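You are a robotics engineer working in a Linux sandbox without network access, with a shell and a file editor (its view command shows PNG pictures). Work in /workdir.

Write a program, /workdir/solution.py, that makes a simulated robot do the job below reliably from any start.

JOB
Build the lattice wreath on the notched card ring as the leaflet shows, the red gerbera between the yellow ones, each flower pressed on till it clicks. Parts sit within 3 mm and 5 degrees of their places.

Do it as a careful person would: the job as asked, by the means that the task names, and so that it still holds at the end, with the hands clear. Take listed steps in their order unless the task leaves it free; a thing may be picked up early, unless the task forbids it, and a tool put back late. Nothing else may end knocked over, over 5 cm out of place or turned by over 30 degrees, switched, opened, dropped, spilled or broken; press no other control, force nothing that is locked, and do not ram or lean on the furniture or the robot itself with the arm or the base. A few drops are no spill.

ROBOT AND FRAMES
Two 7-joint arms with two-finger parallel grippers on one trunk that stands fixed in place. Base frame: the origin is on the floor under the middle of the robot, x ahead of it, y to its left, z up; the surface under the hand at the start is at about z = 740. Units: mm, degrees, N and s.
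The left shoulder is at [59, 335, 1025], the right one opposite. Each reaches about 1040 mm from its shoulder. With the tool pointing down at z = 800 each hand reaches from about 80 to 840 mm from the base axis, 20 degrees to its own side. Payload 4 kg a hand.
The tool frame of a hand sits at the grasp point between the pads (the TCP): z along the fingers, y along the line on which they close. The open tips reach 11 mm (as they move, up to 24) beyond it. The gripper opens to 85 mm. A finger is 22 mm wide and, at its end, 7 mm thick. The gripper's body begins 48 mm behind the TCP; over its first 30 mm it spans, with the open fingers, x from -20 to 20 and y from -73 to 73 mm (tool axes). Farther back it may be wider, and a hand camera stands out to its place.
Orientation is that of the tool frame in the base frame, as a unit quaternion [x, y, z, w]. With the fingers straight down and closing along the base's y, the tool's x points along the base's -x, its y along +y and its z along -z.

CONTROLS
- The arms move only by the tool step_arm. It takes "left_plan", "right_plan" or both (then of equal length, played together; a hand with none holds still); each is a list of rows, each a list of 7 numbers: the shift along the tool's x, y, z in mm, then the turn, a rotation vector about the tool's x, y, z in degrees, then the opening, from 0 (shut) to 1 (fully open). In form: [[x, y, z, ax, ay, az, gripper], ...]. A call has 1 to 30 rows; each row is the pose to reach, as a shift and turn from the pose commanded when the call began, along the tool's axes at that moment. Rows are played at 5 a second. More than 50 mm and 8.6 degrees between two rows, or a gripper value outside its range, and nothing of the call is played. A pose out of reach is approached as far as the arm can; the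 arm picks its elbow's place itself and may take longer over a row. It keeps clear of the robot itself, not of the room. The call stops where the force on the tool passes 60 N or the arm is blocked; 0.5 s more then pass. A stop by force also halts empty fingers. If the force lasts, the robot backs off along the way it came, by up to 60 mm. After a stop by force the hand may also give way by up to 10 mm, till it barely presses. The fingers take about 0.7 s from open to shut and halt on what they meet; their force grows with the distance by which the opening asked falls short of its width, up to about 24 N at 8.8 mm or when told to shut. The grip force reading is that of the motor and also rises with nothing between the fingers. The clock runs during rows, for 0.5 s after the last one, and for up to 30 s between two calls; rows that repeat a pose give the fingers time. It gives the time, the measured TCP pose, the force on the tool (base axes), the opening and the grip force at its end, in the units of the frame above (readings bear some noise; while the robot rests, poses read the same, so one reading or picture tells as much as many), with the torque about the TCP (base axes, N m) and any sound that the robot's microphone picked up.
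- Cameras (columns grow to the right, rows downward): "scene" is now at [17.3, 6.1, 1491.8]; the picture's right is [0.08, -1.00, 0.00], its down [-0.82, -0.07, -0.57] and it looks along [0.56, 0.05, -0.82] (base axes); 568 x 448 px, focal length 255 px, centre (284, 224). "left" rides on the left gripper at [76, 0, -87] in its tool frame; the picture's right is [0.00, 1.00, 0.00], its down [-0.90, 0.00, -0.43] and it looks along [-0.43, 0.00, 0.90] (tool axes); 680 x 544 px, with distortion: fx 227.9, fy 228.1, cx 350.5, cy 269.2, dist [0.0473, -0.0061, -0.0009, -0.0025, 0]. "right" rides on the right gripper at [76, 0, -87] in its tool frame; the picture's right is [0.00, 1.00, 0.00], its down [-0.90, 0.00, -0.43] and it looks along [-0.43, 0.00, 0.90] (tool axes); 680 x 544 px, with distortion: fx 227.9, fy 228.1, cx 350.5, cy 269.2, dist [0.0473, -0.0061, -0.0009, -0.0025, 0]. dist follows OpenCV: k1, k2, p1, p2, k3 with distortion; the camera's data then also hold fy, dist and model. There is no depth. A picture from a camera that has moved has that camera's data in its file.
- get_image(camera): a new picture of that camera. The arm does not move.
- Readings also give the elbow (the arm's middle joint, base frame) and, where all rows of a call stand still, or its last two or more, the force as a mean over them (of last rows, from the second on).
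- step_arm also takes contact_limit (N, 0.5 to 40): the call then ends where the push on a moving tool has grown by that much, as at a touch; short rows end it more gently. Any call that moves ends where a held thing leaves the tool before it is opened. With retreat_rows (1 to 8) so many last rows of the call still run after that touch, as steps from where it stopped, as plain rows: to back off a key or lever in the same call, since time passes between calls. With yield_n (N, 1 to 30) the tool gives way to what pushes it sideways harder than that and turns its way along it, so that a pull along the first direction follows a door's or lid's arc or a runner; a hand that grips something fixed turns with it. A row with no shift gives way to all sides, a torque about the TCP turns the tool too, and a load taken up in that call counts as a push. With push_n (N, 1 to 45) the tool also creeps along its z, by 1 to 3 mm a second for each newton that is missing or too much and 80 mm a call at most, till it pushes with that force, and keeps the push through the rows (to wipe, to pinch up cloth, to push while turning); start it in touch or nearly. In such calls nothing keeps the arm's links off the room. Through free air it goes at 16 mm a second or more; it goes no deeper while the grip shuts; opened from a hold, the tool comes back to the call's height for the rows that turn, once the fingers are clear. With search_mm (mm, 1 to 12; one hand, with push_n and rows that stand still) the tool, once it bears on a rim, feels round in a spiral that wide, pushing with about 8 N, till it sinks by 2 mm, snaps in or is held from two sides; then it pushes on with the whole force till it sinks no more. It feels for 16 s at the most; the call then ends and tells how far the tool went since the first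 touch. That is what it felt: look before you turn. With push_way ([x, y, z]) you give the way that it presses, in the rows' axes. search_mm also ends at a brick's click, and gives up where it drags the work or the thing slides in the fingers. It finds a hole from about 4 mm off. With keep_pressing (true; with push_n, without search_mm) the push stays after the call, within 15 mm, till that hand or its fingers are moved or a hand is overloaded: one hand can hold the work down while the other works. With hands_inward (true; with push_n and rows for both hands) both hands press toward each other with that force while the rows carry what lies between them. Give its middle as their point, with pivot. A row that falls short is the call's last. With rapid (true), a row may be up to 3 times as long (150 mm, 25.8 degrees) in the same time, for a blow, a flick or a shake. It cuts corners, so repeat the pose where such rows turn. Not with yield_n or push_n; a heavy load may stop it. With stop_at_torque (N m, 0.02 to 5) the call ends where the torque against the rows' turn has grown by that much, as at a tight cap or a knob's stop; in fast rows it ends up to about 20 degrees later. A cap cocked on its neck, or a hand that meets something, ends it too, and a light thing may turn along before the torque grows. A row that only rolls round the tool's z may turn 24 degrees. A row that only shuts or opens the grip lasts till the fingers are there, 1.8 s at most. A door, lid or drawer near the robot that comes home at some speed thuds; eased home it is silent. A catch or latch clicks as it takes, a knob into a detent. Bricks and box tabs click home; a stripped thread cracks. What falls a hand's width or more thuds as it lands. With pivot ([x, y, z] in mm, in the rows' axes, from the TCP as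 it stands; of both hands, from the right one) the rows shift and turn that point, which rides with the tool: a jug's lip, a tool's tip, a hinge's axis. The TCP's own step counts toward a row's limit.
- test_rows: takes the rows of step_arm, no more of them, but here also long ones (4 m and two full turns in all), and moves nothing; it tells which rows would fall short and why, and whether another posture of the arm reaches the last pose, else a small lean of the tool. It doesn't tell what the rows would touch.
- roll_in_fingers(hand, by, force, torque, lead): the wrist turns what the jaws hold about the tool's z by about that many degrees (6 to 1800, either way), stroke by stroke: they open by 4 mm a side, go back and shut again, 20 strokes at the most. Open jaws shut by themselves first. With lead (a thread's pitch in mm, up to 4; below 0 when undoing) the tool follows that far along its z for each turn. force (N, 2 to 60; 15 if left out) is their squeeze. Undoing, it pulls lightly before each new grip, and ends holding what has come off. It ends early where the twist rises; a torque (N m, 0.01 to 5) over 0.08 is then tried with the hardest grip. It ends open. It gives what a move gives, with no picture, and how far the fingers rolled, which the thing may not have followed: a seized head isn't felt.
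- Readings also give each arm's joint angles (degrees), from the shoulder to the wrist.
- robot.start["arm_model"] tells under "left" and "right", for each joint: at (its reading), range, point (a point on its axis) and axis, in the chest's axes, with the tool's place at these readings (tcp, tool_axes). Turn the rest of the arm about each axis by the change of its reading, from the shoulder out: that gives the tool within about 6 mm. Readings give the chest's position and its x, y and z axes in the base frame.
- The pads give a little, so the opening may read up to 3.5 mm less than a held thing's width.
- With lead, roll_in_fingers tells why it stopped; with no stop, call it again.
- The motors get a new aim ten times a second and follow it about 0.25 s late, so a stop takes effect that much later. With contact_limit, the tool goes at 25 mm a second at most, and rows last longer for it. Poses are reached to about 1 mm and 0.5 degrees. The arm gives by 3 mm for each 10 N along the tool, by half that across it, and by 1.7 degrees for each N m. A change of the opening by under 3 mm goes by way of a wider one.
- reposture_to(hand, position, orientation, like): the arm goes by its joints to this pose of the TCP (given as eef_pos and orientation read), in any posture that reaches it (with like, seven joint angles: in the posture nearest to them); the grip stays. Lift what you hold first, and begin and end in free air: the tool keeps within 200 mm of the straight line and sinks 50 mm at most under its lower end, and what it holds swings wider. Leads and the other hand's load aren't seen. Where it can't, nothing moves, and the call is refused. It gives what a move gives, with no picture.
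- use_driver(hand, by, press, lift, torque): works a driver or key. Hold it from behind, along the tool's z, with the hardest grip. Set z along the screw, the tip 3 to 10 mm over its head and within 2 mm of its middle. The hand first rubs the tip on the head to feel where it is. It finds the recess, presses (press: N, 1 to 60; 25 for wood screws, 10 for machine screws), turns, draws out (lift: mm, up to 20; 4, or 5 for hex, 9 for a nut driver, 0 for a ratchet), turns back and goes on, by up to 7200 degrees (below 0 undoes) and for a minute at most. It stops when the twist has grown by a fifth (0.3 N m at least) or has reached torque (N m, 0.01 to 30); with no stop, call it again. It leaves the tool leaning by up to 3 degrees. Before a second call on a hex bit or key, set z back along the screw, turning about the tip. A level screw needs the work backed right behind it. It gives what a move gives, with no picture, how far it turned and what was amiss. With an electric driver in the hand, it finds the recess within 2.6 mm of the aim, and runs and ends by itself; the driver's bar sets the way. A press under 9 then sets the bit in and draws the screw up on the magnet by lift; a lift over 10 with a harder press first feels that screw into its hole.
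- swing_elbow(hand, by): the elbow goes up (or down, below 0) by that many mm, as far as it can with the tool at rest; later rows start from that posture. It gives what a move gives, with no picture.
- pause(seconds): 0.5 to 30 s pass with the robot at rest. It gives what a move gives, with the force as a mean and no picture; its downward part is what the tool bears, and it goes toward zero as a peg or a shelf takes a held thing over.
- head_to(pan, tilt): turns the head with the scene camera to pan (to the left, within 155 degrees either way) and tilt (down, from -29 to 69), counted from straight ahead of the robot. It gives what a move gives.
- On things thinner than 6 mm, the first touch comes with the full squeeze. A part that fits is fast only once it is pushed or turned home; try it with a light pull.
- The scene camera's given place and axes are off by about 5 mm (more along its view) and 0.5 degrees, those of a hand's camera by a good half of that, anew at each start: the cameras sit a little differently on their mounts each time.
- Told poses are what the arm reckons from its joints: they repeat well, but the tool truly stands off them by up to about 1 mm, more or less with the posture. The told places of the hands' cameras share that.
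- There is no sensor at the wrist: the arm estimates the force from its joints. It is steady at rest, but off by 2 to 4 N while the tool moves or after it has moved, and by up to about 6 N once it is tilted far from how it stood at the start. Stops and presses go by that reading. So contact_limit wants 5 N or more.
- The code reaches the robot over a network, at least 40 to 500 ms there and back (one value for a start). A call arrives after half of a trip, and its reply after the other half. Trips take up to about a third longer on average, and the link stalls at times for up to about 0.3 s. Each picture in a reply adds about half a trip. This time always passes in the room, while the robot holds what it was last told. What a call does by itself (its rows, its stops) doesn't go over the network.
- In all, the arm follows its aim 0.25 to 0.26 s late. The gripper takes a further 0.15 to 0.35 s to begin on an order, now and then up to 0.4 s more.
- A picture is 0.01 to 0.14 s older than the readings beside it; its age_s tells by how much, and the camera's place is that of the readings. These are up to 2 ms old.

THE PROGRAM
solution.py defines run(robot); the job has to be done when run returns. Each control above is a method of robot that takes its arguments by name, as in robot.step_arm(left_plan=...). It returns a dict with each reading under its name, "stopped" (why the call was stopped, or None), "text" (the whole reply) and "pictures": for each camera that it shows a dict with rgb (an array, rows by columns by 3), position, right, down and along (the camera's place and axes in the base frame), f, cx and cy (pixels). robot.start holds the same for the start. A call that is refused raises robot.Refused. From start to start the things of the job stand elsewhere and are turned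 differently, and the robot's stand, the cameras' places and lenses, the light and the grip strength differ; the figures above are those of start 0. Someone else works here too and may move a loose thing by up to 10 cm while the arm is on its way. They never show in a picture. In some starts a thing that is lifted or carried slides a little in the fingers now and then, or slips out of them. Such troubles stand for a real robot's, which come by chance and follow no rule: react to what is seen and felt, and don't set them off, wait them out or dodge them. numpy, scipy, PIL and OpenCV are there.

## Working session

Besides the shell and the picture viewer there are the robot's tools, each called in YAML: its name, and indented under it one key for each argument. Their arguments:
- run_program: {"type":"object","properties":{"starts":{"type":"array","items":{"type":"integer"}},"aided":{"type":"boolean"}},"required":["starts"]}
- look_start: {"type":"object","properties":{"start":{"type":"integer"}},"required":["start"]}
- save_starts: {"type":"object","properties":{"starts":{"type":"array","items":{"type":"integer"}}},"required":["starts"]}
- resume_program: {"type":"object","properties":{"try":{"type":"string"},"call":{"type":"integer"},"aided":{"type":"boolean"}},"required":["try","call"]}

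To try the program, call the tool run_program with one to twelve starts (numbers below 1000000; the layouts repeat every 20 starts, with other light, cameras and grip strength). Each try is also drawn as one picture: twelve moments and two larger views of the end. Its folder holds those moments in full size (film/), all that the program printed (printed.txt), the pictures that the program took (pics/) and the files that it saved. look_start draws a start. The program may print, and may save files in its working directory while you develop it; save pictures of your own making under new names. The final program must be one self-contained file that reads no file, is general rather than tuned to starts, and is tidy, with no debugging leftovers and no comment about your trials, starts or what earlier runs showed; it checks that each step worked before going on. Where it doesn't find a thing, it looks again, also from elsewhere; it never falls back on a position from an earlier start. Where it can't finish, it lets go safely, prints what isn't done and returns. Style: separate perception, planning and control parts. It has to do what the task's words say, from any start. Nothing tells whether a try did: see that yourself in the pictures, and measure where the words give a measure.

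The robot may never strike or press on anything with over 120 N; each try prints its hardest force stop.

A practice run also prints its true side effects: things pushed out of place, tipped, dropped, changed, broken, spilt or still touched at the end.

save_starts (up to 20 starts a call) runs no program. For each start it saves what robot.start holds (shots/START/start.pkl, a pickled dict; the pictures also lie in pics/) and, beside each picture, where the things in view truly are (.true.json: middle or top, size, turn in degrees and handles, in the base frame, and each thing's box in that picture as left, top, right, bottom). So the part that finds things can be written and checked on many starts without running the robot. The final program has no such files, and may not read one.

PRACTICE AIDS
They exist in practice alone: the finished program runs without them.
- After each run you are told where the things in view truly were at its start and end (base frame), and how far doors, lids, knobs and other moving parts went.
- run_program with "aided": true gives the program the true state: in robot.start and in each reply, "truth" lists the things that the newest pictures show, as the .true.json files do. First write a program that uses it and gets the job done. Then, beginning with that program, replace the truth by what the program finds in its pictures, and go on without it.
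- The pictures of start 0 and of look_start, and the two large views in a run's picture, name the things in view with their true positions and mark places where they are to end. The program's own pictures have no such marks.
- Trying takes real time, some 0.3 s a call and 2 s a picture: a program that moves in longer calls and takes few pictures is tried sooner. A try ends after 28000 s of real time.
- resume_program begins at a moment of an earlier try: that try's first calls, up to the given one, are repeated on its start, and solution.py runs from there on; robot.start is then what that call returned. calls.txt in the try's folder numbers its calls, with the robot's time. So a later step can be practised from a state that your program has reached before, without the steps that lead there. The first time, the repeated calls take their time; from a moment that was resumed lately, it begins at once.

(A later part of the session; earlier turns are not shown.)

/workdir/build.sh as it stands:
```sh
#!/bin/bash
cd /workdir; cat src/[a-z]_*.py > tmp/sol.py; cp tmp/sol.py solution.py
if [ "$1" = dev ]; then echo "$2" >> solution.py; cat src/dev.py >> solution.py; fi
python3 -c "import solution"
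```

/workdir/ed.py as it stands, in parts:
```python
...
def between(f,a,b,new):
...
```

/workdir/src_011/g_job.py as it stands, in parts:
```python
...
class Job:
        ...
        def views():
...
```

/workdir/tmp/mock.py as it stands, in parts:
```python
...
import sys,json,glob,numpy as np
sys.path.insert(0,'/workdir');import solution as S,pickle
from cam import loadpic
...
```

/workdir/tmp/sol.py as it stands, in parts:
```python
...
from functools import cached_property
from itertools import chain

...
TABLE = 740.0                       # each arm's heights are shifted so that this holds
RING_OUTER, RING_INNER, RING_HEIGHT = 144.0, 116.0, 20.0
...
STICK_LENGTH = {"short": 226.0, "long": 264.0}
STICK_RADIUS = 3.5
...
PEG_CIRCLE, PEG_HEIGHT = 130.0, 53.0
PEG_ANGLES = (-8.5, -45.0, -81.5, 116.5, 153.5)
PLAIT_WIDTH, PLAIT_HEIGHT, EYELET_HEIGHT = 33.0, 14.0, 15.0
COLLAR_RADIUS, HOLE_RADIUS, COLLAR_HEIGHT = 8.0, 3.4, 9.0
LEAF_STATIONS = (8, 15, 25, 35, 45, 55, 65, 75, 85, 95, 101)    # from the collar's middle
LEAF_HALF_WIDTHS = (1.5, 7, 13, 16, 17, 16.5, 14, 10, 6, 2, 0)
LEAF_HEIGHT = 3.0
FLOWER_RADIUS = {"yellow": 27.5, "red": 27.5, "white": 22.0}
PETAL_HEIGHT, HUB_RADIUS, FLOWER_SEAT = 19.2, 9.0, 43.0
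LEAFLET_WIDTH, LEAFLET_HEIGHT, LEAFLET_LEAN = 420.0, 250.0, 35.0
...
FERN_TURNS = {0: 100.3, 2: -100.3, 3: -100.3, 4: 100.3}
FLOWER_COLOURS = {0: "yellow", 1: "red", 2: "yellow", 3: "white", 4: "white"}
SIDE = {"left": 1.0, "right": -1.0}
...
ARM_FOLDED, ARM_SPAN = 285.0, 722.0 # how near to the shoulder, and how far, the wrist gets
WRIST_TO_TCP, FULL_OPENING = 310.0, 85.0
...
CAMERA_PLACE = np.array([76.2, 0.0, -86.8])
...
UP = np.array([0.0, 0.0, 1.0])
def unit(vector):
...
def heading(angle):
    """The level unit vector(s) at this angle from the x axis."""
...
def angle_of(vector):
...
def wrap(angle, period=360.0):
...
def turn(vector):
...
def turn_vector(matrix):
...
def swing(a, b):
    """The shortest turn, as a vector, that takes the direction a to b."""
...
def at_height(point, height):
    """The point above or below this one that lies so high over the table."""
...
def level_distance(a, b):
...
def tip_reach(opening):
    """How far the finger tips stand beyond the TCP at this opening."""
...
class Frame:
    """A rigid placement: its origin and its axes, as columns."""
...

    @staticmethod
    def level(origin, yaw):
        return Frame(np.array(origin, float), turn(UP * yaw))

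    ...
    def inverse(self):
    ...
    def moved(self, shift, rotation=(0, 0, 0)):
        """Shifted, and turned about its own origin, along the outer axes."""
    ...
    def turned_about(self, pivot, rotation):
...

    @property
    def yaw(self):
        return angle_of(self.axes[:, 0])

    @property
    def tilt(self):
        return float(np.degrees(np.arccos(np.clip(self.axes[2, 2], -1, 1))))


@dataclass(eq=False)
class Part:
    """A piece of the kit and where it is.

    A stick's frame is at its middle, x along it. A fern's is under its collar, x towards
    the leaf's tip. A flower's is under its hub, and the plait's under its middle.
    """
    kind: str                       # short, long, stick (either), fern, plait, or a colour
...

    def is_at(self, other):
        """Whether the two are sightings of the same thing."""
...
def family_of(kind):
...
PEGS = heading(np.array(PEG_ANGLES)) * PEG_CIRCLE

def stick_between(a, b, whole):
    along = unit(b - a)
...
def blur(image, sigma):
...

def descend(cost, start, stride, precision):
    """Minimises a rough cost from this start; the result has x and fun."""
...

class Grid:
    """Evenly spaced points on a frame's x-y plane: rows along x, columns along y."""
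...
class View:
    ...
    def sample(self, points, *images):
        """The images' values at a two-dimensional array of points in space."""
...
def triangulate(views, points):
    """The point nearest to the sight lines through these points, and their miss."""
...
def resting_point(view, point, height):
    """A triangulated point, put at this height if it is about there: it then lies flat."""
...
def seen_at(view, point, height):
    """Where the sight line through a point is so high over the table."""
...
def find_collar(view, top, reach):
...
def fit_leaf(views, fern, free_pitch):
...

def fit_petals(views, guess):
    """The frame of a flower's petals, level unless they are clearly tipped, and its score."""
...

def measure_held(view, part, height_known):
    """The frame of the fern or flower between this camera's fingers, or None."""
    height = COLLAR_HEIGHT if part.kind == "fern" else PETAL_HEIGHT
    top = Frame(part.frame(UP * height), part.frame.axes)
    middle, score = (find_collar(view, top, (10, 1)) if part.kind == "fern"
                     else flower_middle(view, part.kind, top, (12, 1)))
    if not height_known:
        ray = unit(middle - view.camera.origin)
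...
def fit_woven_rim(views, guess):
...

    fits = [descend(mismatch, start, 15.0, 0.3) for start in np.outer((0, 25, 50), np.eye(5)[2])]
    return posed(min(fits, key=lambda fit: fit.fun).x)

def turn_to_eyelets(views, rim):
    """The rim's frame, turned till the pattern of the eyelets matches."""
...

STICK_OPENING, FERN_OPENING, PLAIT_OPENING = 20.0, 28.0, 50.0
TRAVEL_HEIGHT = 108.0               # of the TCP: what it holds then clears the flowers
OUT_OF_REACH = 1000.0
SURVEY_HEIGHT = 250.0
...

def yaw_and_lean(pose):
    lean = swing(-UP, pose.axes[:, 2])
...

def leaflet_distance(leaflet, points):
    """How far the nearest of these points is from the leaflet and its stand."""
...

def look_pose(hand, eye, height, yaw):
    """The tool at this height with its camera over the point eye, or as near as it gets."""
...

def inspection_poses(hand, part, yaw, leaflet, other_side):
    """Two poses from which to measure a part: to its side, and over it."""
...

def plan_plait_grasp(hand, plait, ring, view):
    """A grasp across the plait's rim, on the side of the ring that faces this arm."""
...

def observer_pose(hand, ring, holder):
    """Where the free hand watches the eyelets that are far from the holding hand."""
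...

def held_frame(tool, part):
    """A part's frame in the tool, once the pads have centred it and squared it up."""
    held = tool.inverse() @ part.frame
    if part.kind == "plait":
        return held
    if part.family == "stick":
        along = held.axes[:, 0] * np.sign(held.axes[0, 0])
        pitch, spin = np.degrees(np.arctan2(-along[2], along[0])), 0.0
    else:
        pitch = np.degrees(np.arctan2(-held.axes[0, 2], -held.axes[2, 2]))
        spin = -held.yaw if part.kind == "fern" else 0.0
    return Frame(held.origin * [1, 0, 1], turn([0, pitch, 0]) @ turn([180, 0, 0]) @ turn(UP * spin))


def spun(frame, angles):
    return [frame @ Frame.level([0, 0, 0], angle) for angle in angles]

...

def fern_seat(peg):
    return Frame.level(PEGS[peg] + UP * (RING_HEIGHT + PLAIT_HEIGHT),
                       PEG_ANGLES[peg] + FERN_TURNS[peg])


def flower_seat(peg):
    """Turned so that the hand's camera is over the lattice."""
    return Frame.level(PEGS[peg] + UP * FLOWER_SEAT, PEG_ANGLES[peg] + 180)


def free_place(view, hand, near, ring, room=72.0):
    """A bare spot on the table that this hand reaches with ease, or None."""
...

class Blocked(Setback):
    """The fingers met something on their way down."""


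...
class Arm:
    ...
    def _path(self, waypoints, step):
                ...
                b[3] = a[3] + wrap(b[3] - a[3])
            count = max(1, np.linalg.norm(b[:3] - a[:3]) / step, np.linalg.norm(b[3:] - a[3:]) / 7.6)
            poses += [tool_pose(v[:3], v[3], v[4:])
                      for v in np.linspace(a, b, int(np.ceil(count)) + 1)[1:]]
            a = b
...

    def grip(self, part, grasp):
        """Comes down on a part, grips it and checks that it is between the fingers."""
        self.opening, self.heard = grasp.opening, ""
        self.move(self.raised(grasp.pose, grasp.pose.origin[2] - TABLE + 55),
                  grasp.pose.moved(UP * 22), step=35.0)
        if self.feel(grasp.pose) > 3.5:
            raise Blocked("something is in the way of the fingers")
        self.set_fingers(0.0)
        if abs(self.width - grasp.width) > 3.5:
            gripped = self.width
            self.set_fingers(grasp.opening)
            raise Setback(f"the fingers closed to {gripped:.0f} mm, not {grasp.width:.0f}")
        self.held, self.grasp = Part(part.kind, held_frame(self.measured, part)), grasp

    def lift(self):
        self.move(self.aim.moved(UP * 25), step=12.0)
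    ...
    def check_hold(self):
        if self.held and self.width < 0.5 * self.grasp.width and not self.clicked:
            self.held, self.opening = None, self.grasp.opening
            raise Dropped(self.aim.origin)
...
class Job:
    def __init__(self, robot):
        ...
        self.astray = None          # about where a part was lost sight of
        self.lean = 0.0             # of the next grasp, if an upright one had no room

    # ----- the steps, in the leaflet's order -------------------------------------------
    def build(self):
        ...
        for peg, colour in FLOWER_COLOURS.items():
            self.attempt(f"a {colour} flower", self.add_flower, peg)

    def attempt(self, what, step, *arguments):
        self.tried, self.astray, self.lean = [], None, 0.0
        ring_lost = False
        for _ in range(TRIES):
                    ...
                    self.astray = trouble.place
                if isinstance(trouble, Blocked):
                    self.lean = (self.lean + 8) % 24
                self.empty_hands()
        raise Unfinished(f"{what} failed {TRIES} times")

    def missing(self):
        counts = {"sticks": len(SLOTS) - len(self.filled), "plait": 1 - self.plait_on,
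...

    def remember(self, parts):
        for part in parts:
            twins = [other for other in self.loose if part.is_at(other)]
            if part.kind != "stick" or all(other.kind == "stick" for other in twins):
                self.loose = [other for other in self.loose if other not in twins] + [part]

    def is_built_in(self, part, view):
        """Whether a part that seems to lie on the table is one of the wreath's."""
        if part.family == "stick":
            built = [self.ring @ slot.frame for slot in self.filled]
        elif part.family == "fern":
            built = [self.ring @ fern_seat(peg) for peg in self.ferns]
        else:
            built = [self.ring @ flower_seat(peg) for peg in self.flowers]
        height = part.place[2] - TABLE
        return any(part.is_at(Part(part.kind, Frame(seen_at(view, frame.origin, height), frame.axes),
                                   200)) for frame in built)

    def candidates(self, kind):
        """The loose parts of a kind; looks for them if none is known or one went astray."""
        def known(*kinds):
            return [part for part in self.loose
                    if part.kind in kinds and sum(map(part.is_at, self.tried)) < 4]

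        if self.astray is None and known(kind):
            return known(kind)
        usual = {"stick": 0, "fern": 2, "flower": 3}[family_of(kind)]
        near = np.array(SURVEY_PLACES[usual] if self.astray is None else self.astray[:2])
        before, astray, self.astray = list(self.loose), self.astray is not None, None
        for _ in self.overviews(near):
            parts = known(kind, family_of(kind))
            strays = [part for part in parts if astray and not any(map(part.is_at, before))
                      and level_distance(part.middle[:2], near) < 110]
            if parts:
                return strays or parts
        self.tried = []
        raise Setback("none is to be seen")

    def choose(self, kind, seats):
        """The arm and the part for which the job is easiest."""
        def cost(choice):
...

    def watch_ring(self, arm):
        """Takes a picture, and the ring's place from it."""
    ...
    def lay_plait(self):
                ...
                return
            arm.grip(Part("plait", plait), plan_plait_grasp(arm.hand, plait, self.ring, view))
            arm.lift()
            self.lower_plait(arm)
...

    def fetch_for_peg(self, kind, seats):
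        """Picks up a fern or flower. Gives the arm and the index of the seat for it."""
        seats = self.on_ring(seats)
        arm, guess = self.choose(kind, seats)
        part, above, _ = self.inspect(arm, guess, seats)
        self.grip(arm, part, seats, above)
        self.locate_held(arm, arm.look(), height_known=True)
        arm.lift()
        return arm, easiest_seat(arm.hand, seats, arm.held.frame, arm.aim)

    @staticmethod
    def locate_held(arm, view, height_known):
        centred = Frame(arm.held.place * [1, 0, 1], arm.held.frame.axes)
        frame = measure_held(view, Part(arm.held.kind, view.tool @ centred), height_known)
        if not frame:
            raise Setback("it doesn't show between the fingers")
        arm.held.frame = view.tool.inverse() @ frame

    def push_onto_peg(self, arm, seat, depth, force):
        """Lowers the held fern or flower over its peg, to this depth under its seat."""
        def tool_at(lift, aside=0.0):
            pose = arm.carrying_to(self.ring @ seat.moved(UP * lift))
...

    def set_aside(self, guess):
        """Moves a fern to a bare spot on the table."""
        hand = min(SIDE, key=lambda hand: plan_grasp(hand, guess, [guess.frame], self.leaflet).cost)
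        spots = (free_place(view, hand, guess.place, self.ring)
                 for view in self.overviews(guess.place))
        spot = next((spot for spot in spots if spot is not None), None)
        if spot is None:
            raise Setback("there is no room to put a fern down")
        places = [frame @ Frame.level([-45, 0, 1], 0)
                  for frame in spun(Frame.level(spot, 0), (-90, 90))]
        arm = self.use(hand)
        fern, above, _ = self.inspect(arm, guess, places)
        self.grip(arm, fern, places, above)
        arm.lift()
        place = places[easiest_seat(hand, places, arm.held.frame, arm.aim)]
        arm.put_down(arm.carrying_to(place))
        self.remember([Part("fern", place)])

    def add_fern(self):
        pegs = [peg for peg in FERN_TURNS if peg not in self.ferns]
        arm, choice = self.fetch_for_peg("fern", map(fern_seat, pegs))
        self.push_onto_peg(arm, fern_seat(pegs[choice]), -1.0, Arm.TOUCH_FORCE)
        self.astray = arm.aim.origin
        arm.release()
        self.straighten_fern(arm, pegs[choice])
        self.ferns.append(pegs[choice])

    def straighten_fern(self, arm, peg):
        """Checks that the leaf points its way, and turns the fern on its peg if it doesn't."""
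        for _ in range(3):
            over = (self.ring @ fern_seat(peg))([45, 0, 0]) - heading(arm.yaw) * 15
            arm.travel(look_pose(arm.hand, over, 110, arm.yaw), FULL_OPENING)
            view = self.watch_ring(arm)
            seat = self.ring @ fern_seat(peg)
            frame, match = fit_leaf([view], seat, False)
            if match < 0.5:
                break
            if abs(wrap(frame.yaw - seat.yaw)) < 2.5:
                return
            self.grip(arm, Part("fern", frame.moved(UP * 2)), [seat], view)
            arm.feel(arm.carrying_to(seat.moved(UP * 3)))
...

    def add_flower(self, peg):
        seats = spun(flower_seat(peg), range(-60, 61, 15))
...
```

```bash
cd /workdir; cat > tmp/e2.py <<'EOF'
import sys; sys.path.insert(0,'/workdir'); from ed import *
# ---------------- perception
between('d','def fit_petals','def measure_held', '''def petals_middle(views, colour, petals_frame, reach):
    """The point in space at which the views show the middle of the petals."""
    points = [flower_middle(view, colour, petals_frame, (reach, reach))[0] for view in views]
    return triangulate(views, points)[0]


def fit_petals(views, guess):
    """The frame of a flower's petals, level unless they are clearly tipped, and a score."""
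    maps = [blur(petal_map(view, guess.kind) * view.clear, 1.0) for view in views]
    radii = FLOWER_RADIUS[guess.kind] + np.array([-10, -7, -4.5, -2.5, 0.5, 2.5, 5, 8])
    circles = heading(np.arange(0, 360, 5.0)) * radii[:, None, None]

    def posed(x):
        return Frame(x[:3], turn([*2 * x[3:], 0]))

    def mismatch(x):
        samples = np.array([view.sample(posed(x)(circles), m) for view, m in zip(views, maps)])
        return samples[:, 4:].mean() - samples[:, :4].mean()

    starts = [petals_middle(views, guess.kind, Frame.level(at_height(guess.place, height), 0), 25)
              for height in (15, 35, 60)]
    level = descend(lambda x: mismatch(np.r_[x, 0, 0]), starts, 5.0, 0.1)
    starts = [np.r_[level.x, 18 * way[:2]] for way in heading(np.arange(0, 360, 90.0))]
    tipped = descend(mismatch, starts, 5.0, 0.1)
    if posed(tipped.x).tilt > 12 and tipped.fun < level.fun - 0.04:
        return posed(tipped.x), -tipped.fun
    return Frame.level(level.x, 0), -level.fun


def hub_shows(view, petals_frame):
    """Whether the green hub, not the heart, is on the side of the petals that z points to."""
    patches = (Grid(petals_frame @ Frame.level(UP * height, 0), 6, 6, 2) for height in (0, 13))
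    return min(view.sample(patch.points, view.leafy).mean() for patch in patches) > 0.25


def measure_flower(above, aside, guess):
    """A flower's pose, from a view from over it and one from the side. It may be tipped."""
    petals, score = fit_petals([above, aside], guess)
    petals.origin = petals_middle([above, aside], guess.kind, petals, 6)
    if score < 0.4 or not -4 < petals.origin[2] - TABLE < 85:
        return None
    if hub_shows(above, petals):
        petals = petals @ Frame(-UP * 5, turn([180, 0, 0]))
    elif petals.tilt == 0:
        petals.origin = resting_point(above, petals.origin, PETAL_HEIGHT)
    return Part(guess.kind, petals @ Frame.level(-UP * PETAL_HEIGHT, 0))


''')
between('b','def descend','class Grid:','''def descend(cost, starts, stride, precision):
    """Minimises a rough cost from each of these starts; the best result has x and fun."""
    corners = stride * np.vstack([np.zeros(len(starts[0])), np.eye(len(starts[0]))])
    results = [minimize(cost, start, method="Nelder-Mead",
                        options=dict(initial_simplex=start + corners, xatol=precision, fatol=0.01))
               for start in starts]
    return min(results, key=lambda result: result.fun)


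''')
between('d','    fits = [descend(mismatch','def turn_to_eyelets','''    return posed(descend(mismatch, np.outer((0, 25, 50), np.eye(5)[2]), 15.0, 0.3).x)


''')
between('d','def measure_held','    if not height_known','''def measure_held(view, part, height_known):
    """The frame of the fern or flower between this camera's fingers, or None."""
    height = COLLAR_HEIGHT if part.kind == "fern" else PETAL_HEIGHT
    top = Frame(part.frame(UP * height), part.frame.axes)
    middle, score = (find_collar(view, top, (10, 1)) if part.kind == "fern"
                     else flower_middle(view, part.kind, top, (12, 1)))
''')
# ---------------- model
sub('a','PETAL_HEIGHT, HUB_RADIUS, FLOWER_SEAT = 19.2, 9.0, 43.0','''HUB_RADIUS, HUB_HEIGHT, PETAL_HEIGHT, FLOWER_HEIGHT = 9.0, 11.0, 19.2, 24.0
FLOWER_SEAT = 43.0''')
sub('a','''    def is_at(self, other):''','''    @property
    def outline(self):
        """Points on the edges of a stick, fern or flower."""
        circle = heading(np.arange(0, 360, 15.0))
        if self.family == "stick":
            return np.linspace(*self.ends, 60) + UP * STICK_RADIUS
        if self.family == "flower":
            rim = circle * FLOWER_RADIUS[self.kind]
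            points = [circle * HUB_RADIUS, rim + UP * HUB_HEIGHT, rim + UP * FLOWER_HEIGHT]
        else:
            collar = circle * COLLAR_RADIUS
            edge = np.c_[LEAF_STATIONS, LEAF_HALF_WIDTHS, np.full(len(LEAF_STATIONS), LEAF_HEIGHT)]
            points = [collar, collar + UP * COLLAR_HEIGHT, edge, edge * [1, -1, 1]]
        return self.frame(np.vstack(points))

    def is_at(self, other):''')
sub('a','''def stick_between(''','''def fern_seat(peg):
    return Frame.level(PEGS[peg] + UP * (RING_HEIGHT + PLAIT_HEIGHT),
                       PEG_ANGLES[peg] + FERN_TURNS[peg])


def flower_seat(peg):
    """Turned so that the hand's camera is over the lattice."""
    return Frame.level(PEGS[peg] + UP * FLOWER_SEAT, PEG_ANGLES[peg] + 180)


def stick_between(''')
between('e','def fern_seat','def free_place','')
# ---------------- planning
sub('e','STICK_OPENING, FERN_OPENING, PLAIT_OPENING = 20.0, 28.0, 50.0','STICK_OPENING, FERN_OPENING, PLAIT_OPENING = 18.0, 28.0, 50.0')
between('e','def leaflet_distance','def look_pose','''def hand_boxes(width, opening):
    """The room that the hand takes while its fingers close from this opening to this width.

    Each box reaches from the wrist to a z of the tool, and lies on both sides of its y:
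    (least x, most x, least y, most y, z).
    """
    inner, outer, tip = width / 2, opening / 2, tip_reach(width)
    return [(-11, 11, inner, outer + 8, tip), (-11, 11, inner, outer + 14, tip - 6),
            (-15, 15, inner, outer + 28, tip - 37), (-20, 20, inner, outer + 36, tip - 47),
            (-45, 100, 0, 35, -76)]


def hand_corners(pose, width, opening):
    return pose([(x, way * y, z) for *xs, _, y, z in hand_boxes(width, opening)
                 for x in xs for way in (-1, 1)])


def ring_tops(plait_on):
    """Points on top of the ring or its plait, and of the pegs."""
    radii = PEG_CIRCLE + np.array([-1, 0, 1]) * (PLAIT_WIDTH / 2 if plait_on else 14)
    rim = heading(np.arange(0, 360, 2.0)) * radii[:, None, None]
    return np.vstack([*(rim + UP * (RING_HEIGHT + PLAIT_HEIGHT * plait_on)), PEGS + UP * PEG_HEIGHT])


@dataclass
class Obstacles:
    """What a hand has to keep clear of."""
    leaflet: Frame                  # or None
    wreath: np.ndarray              # points on top of all that is built
    failed: list                    # tool poses at which the fingers got no hold

    def leaflet_distance(self, points):
        """How far the nearest of these points is from the leaflet and its stand."""
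        if self.leaflet is None:
            return np.inf
        x, y, z = np.moveaxis(self.leaflet.inverse()(points), -1, 0)
        c, s, _ = heading(LEAFLET_LEAN)
        outside = [z * s - x * c, np.abs(y) - LEAFLET_WIDTH / 2, z - LEAFLET_HEIGHT]
        return np.max(outside, axis=0).min()

    def crowding(self, pose, opening):
        """A cost for bringing the fingers, their knuckles or the camera near the leaflet."""
        return 10 * max(0, 11 - self.leaflet_distance(hand_corners(pose, opening, opening)))

    def overlap(self, pose, width, opening):
        """How far the hand would have to draw back to be clear of the wreath."""
        x, y, z = pose.inverse()(self.wreath).T
        margin = 1.5
        return max((reach + margin - z)[(x0 - margin < x) & (x < x1 + margin) & (y0 < np.abs(y))
                                        & (np.abs(y) < y1 + margin)].max(initial=0)
                   for x0, x1, y0, y1, reach in hand_boxes(width, opening))

    def failures_at(self, pose):
        """About how often a grasp like this one has failed."""
        def likeness(other):
            turned = np.linalg.norm(turn_vector(pose.axes.T @ other.axes))
            apart = np.hypot(level_distance(pose.origin, other.origin) / 8, wrap(turned, 180) / 20)
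            return np.exp(-apart ** 2) * (1.0 if turned < 90 else 0.5)

        return sum(map(likeness, self.failed))


def within_reach(hand, pose, pivot, axis=None):
    """The pose, leant about the pivot by as little as brings it within the arm's reach."""
    if axis is None:
        axis = unit(np.cross(UP, pose.origin - shoulder(hand)))
    leans = np.outer(sorted(np.arange(-30.0, 31), key=abs), axis)
    wrists = Rotation.from_rotvec(leans, degrees=True).apply(pose([0, 0, -WRIST_TO_TCP]) - pivot)
    reached = np.linalg.norm(wrists + pivot + UP * 30 - shoulder(hand), axis=1) < ARM_SPAN - 4
    return pose.turned_about(pivot, leans[reached.argmax()])


''')
between('e','def inspection_poses','def plan_plait_grasp','''def inspection_poses(hand, part, yaw, obstacles, other_side):
    """Two poses from which to measure a part: to its side, and over it."""
    def cost(pose):
        sight_lines = np.linspace(pose(CAMERA_PLACE), part.ends, 20)[:-1]
        return (strain(hand, pose) + obstacles.crowding(pose, FULL_OPENING) + 0.2 * pose.origin[0]
                + 200 * (obstacles.leaflet_distance(sight_lines) < 0))

    height, back = (185.0, 60) if part.family == "stick" else (97.0, 38)
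    eye = part.place - heading(yaw) * back
    best, other = sorted((look_pose(hand, eye + heading(yaw + way) * (40 + height / 2), height, yaw)
                          for way in (-90, 90)), key=cost)
    return (other if other_side and cost(other) < cost(best) + 100 else best,
            look_pose(hand, eye, height, yaw))


@dataclass
class Hold:
    """A way to hold a part."""
    tips: np.ndarray                # the point between the ends of the fingers
    yaw: float
    up: np.ndarray                  # from there toward the wrist
    width: float                    # once the fingers hold the part
    opening: float                  # on the way in
    spare: float = 0.0              # by how much higher the fingers would still hold it
    cost: float = 0.0
    makeshift: bool = False         # good only for putting the part down elsewhere


@dataclass
class Grasp:
    hold: Hold
    pose: Frame
    cost: float


def stick_holds(stick):
    """Off the middle, so that one end shows under the hand's camera, and best so that the
    fingers will come down between the sticks of the first layer."""
    costs = ({56: 0, 44: 25, 68: 30, 36: 40} if stick.kind == "long"
             else {20: 0, 32: 25, 44: 30, 54: 20})
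    return [Hold(stick.frame([way * offset, 0, 0]) - UP * 5.5,
                 angle_of(-way * stick.frame.axes[:, 0]), UP, 2 * STICK_RADIUS, STICK_OPENING,
                 spare=3.0, cost=cost)
            for way in (1, -1) for offset, cost in costs.items()]


def fern_holds(fern):
    """By the collar, best with the leaf under the hand's camera. Where the fern is hemmed
    in, the fingers may stand off the middle, open less, or come down over the leaf."""
    holds = []
    for way, shift, tighter in product(range(0, 360, 30), (0, -5, 5), (0, 6)):
        over_leaf, yaw = way % 180 != 0, fern.frame.yaw + way
        tips = fern.frame(UP * COLLAR_HEIGHT / 2) + heading(yaw) * shift
        holds.append(Hold(tips if over_leaf else tips - UP * 3, yaw, UP, 2 * COLLAR_RADIUS,
                          FERN_OPENING - tighter, spare=1.0 if over_leaf else 3.5,
                          cost={180: 0, 0: 60}.get(way, 110) + 8 * abs(shift) + 6 * tighter,
                          makeshift=over_leaf))
    return holds


def flower_holds(flower):
    """By the rim. A tipped flower is taken across its level diameter, facing the hand's
    camera; if it is tipped far, the hand leans that way too, to have more room to turn."""
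    normal, radius = flower.frame.axes[:, 2], FLOWER_RADIUS[flower.kind]
    lean = np.clip(flower.frame.tilt - 50, 0, 35)
    holds = []
    for yaw, tighter in product(np.arange(0, 360, 15.0), (0, 7)):
        roll, away = abs(normal @ heading(yaw + 90)), normal @ heading(yaw)
        up = turn(-lean * heading(yaw + 90)) @ UP
        if roll < 0.45 and away < (0.6 if lean == 0 else 0.05):
            holds.append(Hold(flower.frame(UP * PETAL_HEIGHT) - up * (14 + roll * radius), yaw, up,
                              2 * radius, 2 * radius + 16 - tighter, spare=13.0,
                              cost=150 * roll + 6 * tighter, makeshift=flower.frame.tilt > 1))
    return holds


HOLDS = {"stick": stick_holds, "fern": fern_holds, "flower": flower_holds}


def finger_clutter(view, pose, hold):
    """How much of the room for the open fingers and their knuckles isn't over bare table."""
    def share(across, depth):
        points = [[[x, y, depth] for x in range(-14, 15, 2)] for y in (*across, *-across)]
        bare, clear = view.sample(pose(points), view.bare, view.clear)
        return float((clear - bare).mean())

    tip = tip_reach(hold.width)
    return (share(np.arange(hold.width / 2 + 3, hold.opening / 2 + 11), tip - 4)
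            + 0.3 * share(hold.opening / 2 + np.arange(15.0, 40, 3), tip - 45))


def grasp_for(hand, hold, view, lean=0.0, may_roll=True):
    """The tool's pose for a hold. It leans toward the robot by the given angle, and further
    if its reach needs it. The view, if any, shows what is in the way of the fingers."""
    first = tool_pose(hold.tips + hold.up * tip_reach(hold.width), hold.yaw, swing(UP, hold.up))
    first = first.turned_about(hold.tips, [0, -lean, 0])
    poses = [within_reach(hand, first, hold.tips, first.axes[:, 1])]
    if may_roll:
        poses.append(within_reach(hand, first, hold.tips))
    costs = [strain(hand, pose) + 300 * abs(pose.axes[:, 1] @ hold.up) for pose in poses]
    pose = poses[int(np.argmin(costs))]
    pitch, roll, steepness = np.abs(pose.axes[2])
    dip = 9 * pitch + (hold.width / 2 + 7) * roll
    pose = drawn_back(pose, max(0, TABLE + 0.3 + dip - hold.tips[2]) / steepness)
    clutter = finger_clutter(view, pose, hold) if view else 0
    return Grasp(hold, pose, hold.cost + min(costs) + 200 * clutter
                 + 0.02 * abs(twist(hand, pose) - 100))


def plan_grasp(hand, part, seats, obstacles, view=None):
    """The easiest grasp for taking a stick, fern or flower to one of these seats, if any."""
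    best = None
    for hold in sorted(HOLDS[part.family](part), key=lambda hold: hold.cost):
        if best and best.cost < hold.cost:
            break
        for lean in (0, 8, 16):
            grasp = grasp_for(hand, hold, view, lean)
            overlap = obstacles.overlap(grasp.pose, hold.width, hold.opening)
            grasp.pose = drawn_back(grasp.pose, min(overlap, hold.spare))
            crowding = obstacles.crowding(grasp.pose, hold.opening)
            grasp.cost += (crowding + 5 * overlap + 300 * (overlap > hold.spare + 1.5)
                           + 150 * obstacles.failures_at(grasp.pose))
            if seats and not hold.makeshift:
                to_tool = held_frame(grasp.pose, part).inverse()
                grasp.cost += 0.5 * min(strain(hand, seat @ to_tool) for seat in seats)
            if view:
                grasp.cost += 0.05 * abs(wrap(hold.yaw - yaw_and_lean(view.tool)[0]))
            best = grasp if not best or grasp.cost < best.cost else best
            if not crowding:
                break
    return best


''')
between('e','def plan_plait_grasp','def observer_pose','''def plan_plait_grasp(hand, plait, ring, obstacles, view):
    """A grasp across the plait's rim, on the side of the ring that faces this arm."""
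    grasps = []
    for angle, way in product(np.arange(0, 360, 7.5), (-90, 90)):
        if np.abs(wrap(angle - np.array(PEG_ANGLES))).min() < 12:
            continue
        hold = Hold(plait(heading(angle) * PEG_CIRCLE + UP * 2), plait.yaw + angle + way,
                    plait.axes[:, 2], PLAIT_WIDTH, PLAIT_OPENING)
        grasp = grasp_for(hand, hold, view, may_roll=False)
        grasp.cost += (strain(hand, ring @ plait.inverse() @ grasp.pose)
                       + 0.3 * abs(wrap(ring.yaw + angle - 135 * SIDE[hand]))
                       + obstacles.crowding(grasp.pose, hold.opening)
                       + 10 * obstacles.overlap(grasp.pose, hold.width, hold.opening)
                       + 150 * obstacles.failures_at(grasp.pose))
        grasps.append(grasp)
    return min(grasps, key=lambda grasp: grasp.cost)


''')
sub('e','''def yaw_and_lean(pose):''','''def drawn_back(pose, distance):
    return pose.moved(-distance * pose.axes[:, 2])


def yaw_and_lean(pose):''')
between('e','def held_frame','def spun','''def held_frame(tool, part):
    """A part's frame in the tool. The pads centre it, and a stick they also square up."""
    held = tool.inverse() @ part.frame
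    if part.kind == "plait":
        return held
    if part.family == "stick":
        along = held.axes[:, 0] * np.sign(held.axes[0, 0])
        pitch = np.degrees(np.arctan2(-along[2], along[0]))
        return Frame(held.origin * [1, 0, 1], turn([0, pitch, 0]) @ turn([180, 0, 0]))
    if part.family == "flower":
        held.axes = turn(swing(-UP, held.axes[:, 2])) @ turn([180, 0, 0])
    gripped = held(UP * (PETAL_HEIGHT if part.family == "flower" else COLLAR_HEIGHT / 2))
    return held.moved([0, -gripped[1], 0])


''')
sub('e','''def free_place(''','''def leaf_straddle(hand, seat, tool_now):
    """The tool astride the plait, where a fern's leaf should lie on it."""
    place = seat([46, 0, tip_reach(FULL_OPENING) - 1])
    return min((tool_pose(place, seat.yaw + way) for way in (0, 180)),
               key=lambda pose: strain(hand, pose) + 0.05 * abs(twist(hand, pose) - twist(hand, tool_now)))


def setting_down_pose(hand, held, hold, spot, obstacles):
    """The tool's pose that stands the held part on this spot, as upright as the hand gets it."""
    def posed(yaw):
        tool = tool_pose(spot, yaw)
        righting = swing((tool @ held.frame).axes[:, 2], UP)
        tool = tool.moved(0, righting * min(1, MOST_LEAN / (np.linalg.norm(righting) + 1e-9)))
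        outline = Part(held.kind, tool @ held.frame).outline
        middle = (outline.min(axis=0) + outline.max(axis=0)) / 2
        corners = hand_corners(tool, hold.width, hold.opening)[:, 2]
        lowest = min(outline[:, 2].min(), corners.min(), corners[-4:].min() - 10)
        return tool.moved(spot - [middle[0], middle[1], lowest - 1])

    def cost(pose):
        backward = pose.axes[:, 2] @ unit(shoulder(hand) - pose.origin)
        # A fern is easiest to take again if it lies across the table.
        askew = abs((pose @ held.frame).axes[0, 0]) if held.kind == "fern" else 0
        return (strain(hand, pose) + strain(hand, pose.moved(UP * 80)) + 200 * backward + 30 * askew
                + obstacles.crowding(pose, hold.opening)
                + 20 * obstacles.overlap(pose, hold.width, hold.opening))

    return min(map(posed, np.arange(0, 360, 15.0)), key=cost)


def free_place(''')
sub('e','OUT_OF_REACH = 1000.0','MOST_LEAN = 72.0                    # of the tool from upright, with the hand over the table\nOUT_OF_REACH = 1000.0')
sub('a','from itertools import chain','from itertools import chain, product')
# ---------------- control
sub('f','''class Blocked(Setback):
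    """The fingers met something on their way down."""
''','''class NoHold(Setback):
    """The fingers met something on their way down, or closed on the wrong thing."""

    def __init__(self, reason, pose):
        super().__init__(reason)
        self.pose = pose
''')
sub('f','''            count = max(1, np.linalg.norm(b[:3] - a[:3]) / step, np.linalg.norm(b[3:] - a[3:]) / 7.6)
''','''            count = max(1, np.linalg.norm(b[:3] - a[:3]) / step,
                        (abs(b[3] - a[3]) + np.linalg.norm(b[4:] - a[4:])) / 7.8)
''')
between('f','    def grip(self','    def lift','''    def grip(self, part, grasp):
        """Comes down on a part, grips it and checks that it is between the fingers."""
        self.opening, self.heard = grasp.hold.opening, ""
        self.move(self.raised(grasp.pose, grasp.pose.origin[2] - TABLE + 70),
                  grasp.pose.moved(UP * 32), step=35.0)
        if self.feel(grasp.pose) > max(3.5, grasp.hold.spare):
            raise NoHold("something is in the way of the fingers", grasp.pose)
        self.set_fingers(0.0)
        if abs(self.width - grasp.hold.width) > 3.5:
            reason = f"the fingers closed to {self.width:.0f} mm, not {grasp.hold.width:.0f}"
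            self.set_fingers(grasp.hold.opening)
            raise NoHold(reason, grasp.pose)
        self.held, self.grasp = Part(part.kind, held_frame(self.measured, part)), grasp

''')
sub('f','0.5 * self.grasp.width','0.5 * self.grasp.hold.width')
sub('f','self.grasp.opening','self.grasp.hold.opening',0)
# ---------------- job
sub('g','''        self.lean = 0.0             # of the next grasp, if an upright one had no room
''','''        self.failed = []            # tool poses at which the present step got no hold
''')
sub('g','self.tried, self.astray, self.lean = [], None, 0.0','self.tried, self.failed, self.astray = [], [], None')
sub('g','''                if isinstance(trouble, Blocked):
                    self.lean = (self.lean + 8) % 24
''','''                if isinstance(trouble, NoHold):
                    self.failed.append(trouble.pose)
''')
sub('g','''self.add_flower, peg)

''','''self.add_flower, peg)
        for peg in FERN_TURNS:
            self.attempt("the last look at a fern", self.straighten_fern, peg)

''')
sub('g','''    def missing(self):''','''    @property
    def built(self):
        """The sticks, ferns and flowers that are in their places."""
        return ([Part(slot.kind, self.ring @ slot.frame, STICK_LENGTH[slot.kind])
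                 for slot in self.filled]
                + [Part("fern", self.ring @ fern_seat(peg)) for peg in self.ferns]
                + [Part(FLOWER_COLOURS[peg], self.ring @ flower_seat(peg)) for peg in self.flowers])

    @property
    def obstacles(self):
        wreath = [self.ring(ring_tops(self.plait_on))] + [part.outline for part in self.built]
        return Obstacles(self.leaflet, np.vstack(wreath), self.failed)

    def missing(self):''')
between('g','    def remember','    def watch_ring','''    def remember(self, parts):
        """Notes the parts, but keeps an earlier sighting that told more."""
        def certainty(part):
            return (not part.doubtful) + (part.kind != "stick")

        for part in parts:
            twins = [other for other in self.loose if part.is_at(other)]
            if all(certainty(part) >= certainty(other) for other in twins):
                self.loose = [other for other in self.loose if other not in twins] + [part]

    def is_built_in(self, part, view):
        """Whether a part that seems to lie on the table is one of the wreath's."""
        def as_seen(built):
            shown = built.frame(UP * (PETAL_HEIGHT if built.family == "flower" else 0))
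            lowered = seen_at(view, shown, shown[2] - built.place[2] + part.place[2] - TABLE)
            return Part(built.kind, built.frame.moved(lowered - shown), built.length)

        return any(part.is_at(as_seen(built)) for built in self.built)

    def candidates(self, kind):
        """The loose parts of a kind; looks for them if none is known or one went astray."""
        def known(*kinds):
            return [part for part in self.loose if part.kind in kinds
                    and sum(map(part.is_at, self.tried)) < (2 if part.doubtful else 6)]

        def sure(parts):
            return [part for part in parts if not part.doubtful]

        if self.astray is None and sure(known(kind)):
            return sure(known(kind))
        usual = {"stick": 0, "fern": 2, "flower": 3}[family_of(kind)]
        near = np.array(SURVEY_PLACES[usual] if self.astray is None else self.astray[:2])
        before, astray, self.astray = list(self.loose), self.astray is not None, None
        for _ in self.overviews(near):
            parts = known(kind, family_of(kind))
            strays = [part for part in parts if astray and not any(map(part.is_at, before))
                      and level_distance(part.middle[:2], near) < 110]
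            if strays or sure(parts):
                return sure(strays) or strays or sure(parts)
        if not parts:
            self.tried = []
            raise Setback("none is to be seen")
        return parts

    def choose(self, kind, seats):
        """The arm and the part for which the job is easiest; one on the wreath goes first."""
        def cost(choice):
            hand, part = choice
            from_ring = level_distance(part.place, self.ring.origin)
            return (plan_grasp(hand, part, seats, obstacles).cost + 40 * (part.kind != kind)
                    + 0.1 * level_distance(part.place, shoulder(hand))
                    + 0.3 * from_ring - 400 * (from_ring < RING_OUTER + 15)
                    + 25 * sum(map(part.is_at, self.tried)))

        parts, obstacles = self.candidates(kind), self.obstacles
        hand, part = min(product(SIDE, parts), key=cost)
        return self.use(hand), part

    def inspect(self, arm, guess, seats):
        """Measures a part from close by. Gives it and the two views."""
        yaw = plan_grasp(arm.hand, guess, seats, self.obstacles).hold.yaw
        side, over = inspection_poses(arm.hand, guess, yaw, self.obstacles,
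                                      other_side=sum(map(guess.is_at, self.tried)) % 2)
        self.loose = [part for part in self.loose if not part.is_at(guess)]
        self.tried.append(guess)
        self.astray = guess.place
        arm.travel(side, FULL_OPENING if guess.family == "stick" else 60.0)
        aside = arm.look()
        arm.move(over)
        above = arm.look()
        part = MEASURERS[guess.family](above, aside, guess)
        if not part or self.is_built_in(part, above):
            raise Setback("it isn't where it was seen")
        return part, above, aside

    def grip(self, arm, part, seats, view):
        arm.grip(part, plan_grasp(arm.hand, part, seats, self.obstacles, view))

''')
sub('g','plan_plait_grasp(arm.hand, plait, self.ring, view))','''
                     plan_plait_grasp(arm.hand, plait, self.ring, self.obstacles, view))''')
sub('g','arm.grip(Part("plait", plait), \n','arm.grip(Part("plait", plait),\n')
between('g','    def fetch_for_peg','    @staticmethod\n    def locate_held','''    def fetch_for_peg(self, kind, seats):
        """Picks up a fern or flower. Gives the arm and the index of the seat for it.

        One that lies awkwardly is first stood on a bare spot of the table.
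        """
        seats = self.on_ring(seats)
        for _ in range(4):
            arm, guess = self.choose(kind, seats)
            part, above, _ = self.inspect(arm, guess, seats)
            grasp = plan_grasp(arm.hand, part, seats, self.obstacles, above)
            on_lattice = level_distance(part.place, self.ring.origin) < RING_INNER
            if grasp.hold.makeshift or on_lattice or part.frame.tilt > 15:
                self.set_aside(part)
                continue
            arm.grip(part, grasp)
            self.locate_held(arm, arm.look(), height_known=True)
            arm.lift()
            return arm, easiest_seat(arm.hand, seats, arm.held.frame, arm.aim)
        raise Setback("none lies so that it can be taken")

''')
between('g','    def set_aside','    def add_flower','''    def set_aside(self, guess):
        """Moves a fern or flower to a bare spot on the table."""
        hand = min(SIDE, key=lambda hand: plan_grasp(hand, guess, [], self.obstacles).cost)
        spots = (free_place(view, hand, guess.place, self.ring)
                 for view in self.overviews(guess.place))
        spot = next((spot for spot in spots if spot is not None), None)
        if spot is None:
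            raise Setback("there is no room to put it down")
        arm = self.use(hand)
        part, above, _ = self.inspect(arm, guess, [])
        self.grip(arm, part, [], above)
        arm.lift()
        pose = setting_down_pose(hand, arm.held, arm.grasp.hold, spot, self.obstacles)
        placed = Part(part.kind, pose @ arm.held.frame)
        arm.put_down(pose)
        if placed.frame.tilt < 1:
            self.remember([placed])
        self.astray = None if placed.frame.tilt < 1 else spot

    def add_fern(self):
        pegs = [peg for peg in FERN_TURNS if peg not in self.ferns]
        arm, choice = self.fetch_for_peg("fern", map(fern_seat, pegs))
        self.push_onto_peg(arm, fern_seat(pegs[choice]), -1.0, Arm.TOUCH_FORCE)
        self.astray = arm.aim.origin
        arm.release()
        self.straighten_fern(pegs[choice], arm.hand)
        self.ferns.append(pegs[choice])

    def straighten_fern(self, peg, hand=None):
        """Checks that the leaf points its way. If not, the fingers nudge it onto the plait."""
        arm = self.use(hand or nearer_hand(self.ring(PEGS[peg])))
        for _ in range(3):
            over = (self.ring @ fern_seat(peg))([45, 0, 0]) - heading(arm.yaw) * 15
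            arm.travel(look_pose(arm.hand, over, 110, arm.yaw), FULL_OPENING)
            view = self.watch_ring(arm)
            seat = self.ring @ fern_seat(peg)
            frame, match = fit_leaf([view], seat, False)
            if match < 0.4:
                break
            if abs(wrap(frame.yaw - seat.yaw)) < 2.5:
                return
            arm.nudge_between(leaf_straddle(arm.hand, seat, arm.aim), LEAF_WIDTH)
        raise Setback("it doesn't lie as it should")

''')
sub('a','LEAF_HEIGHT = 3.0','LEAF_WIDTH, LEAF_HEIGHT = 36.0, 3.0')
sub('f','    def lift(self):','''    def nudge_between(self, pose, width):
        """Comes down open and narrows the fingers to this width, to centre a thing."""
        self.travel(pose.moved(UP * 25), FULL_OPENING)
        self.feel(pose)
        self.set_fingers(width)
        self.set_fingers(width + 14)
        self.move(self.aim.moved(UP * 35), step=18.0)

    def lift(self):''')
EOF
python3 tmp/e2.py; ./build.sh dev; python3 tmp/undefined.py tmp/sol.py; cat tmp/mock.py
```

```text
unused globals ['Slot', 'run']
unused methods []
long lines [843, 1220, 1339, 1610, 1791, 2143]
"""smoke test: kinematic fake robot which serves the stored picture nearest in pose (and time)"""
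import sys,json,glob,numpy as np
sys.path.insert(0,'/workdir');import solution as S,pickle
from cam import loadpic
from scipy.spatial.transform import Rotation as R
run=sys.argv[1];limit=int(sys.argv[2])
class Done(BaseException): pass
class Bot:
    class Refused(Exception): pass
    def __init__(s):
        s.start=pickle.load(open(f'../shots/{int(run.split("start")[1])%20}/start.pkl','rb'));s.r=dict(s.start);s.r.update(stopped=None,text='');s.n=0
        s.P=[(f,json.load(open(f[:-4]+'.json'))) for f in sorted(glob.glob(f'../runs/{run}/pics/*.png')) if '/000' not in f]
    def step_arm(s,**k):
        s.n+=1
        if s.n>limit: raise Done
        h='left' if 'left_plan' in k else 'right';row=k[h+'_plan'][-1];assert len(k[h+'_plan'])<=30
        r=s.r=dict(s.r);A=R.from_quat(r[h+'_orientation']);p=np.array(r[h+'_eef_pos'])+A.apply(row[:3]);A=A*R.from_rotvec(row[3:6],degrees=True)
        r['stopped']=None
        if p[2]<760: p[2]=764;r['stopped']='touch'
        r[h+'_eef_pos']=list(p);r[h+'_orientation']=list(A.as_quat());r[h+'_gripper_width']=max(row[6]*85,6.7)
        r[h+'_joint angles']=[0]*6+[180-S.twist(h,S.Frame(p,A.as_matrix()))];return r
    def swing_elbow(s,**k): return s.r
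    head_to=swing_elbow
    def get_image(s,camera):
        C=[p for p in s.P if camera in p[0].split('/')[-1]]
        if camera!='scene':
            e=np.array(s.r[camera+'_eef_pos'])+R.from_quat(s.r[camera+'_orientation']).apply(S.CAMERA_PLACE);C.sort(key=lambda p:np.linalg.norm(p[1]['position']-e)//15)
        return dict(s.r,pictures={camera:loadpic(C[0][0])})
try: S.run(Bot())
except Done: print('limit')
```

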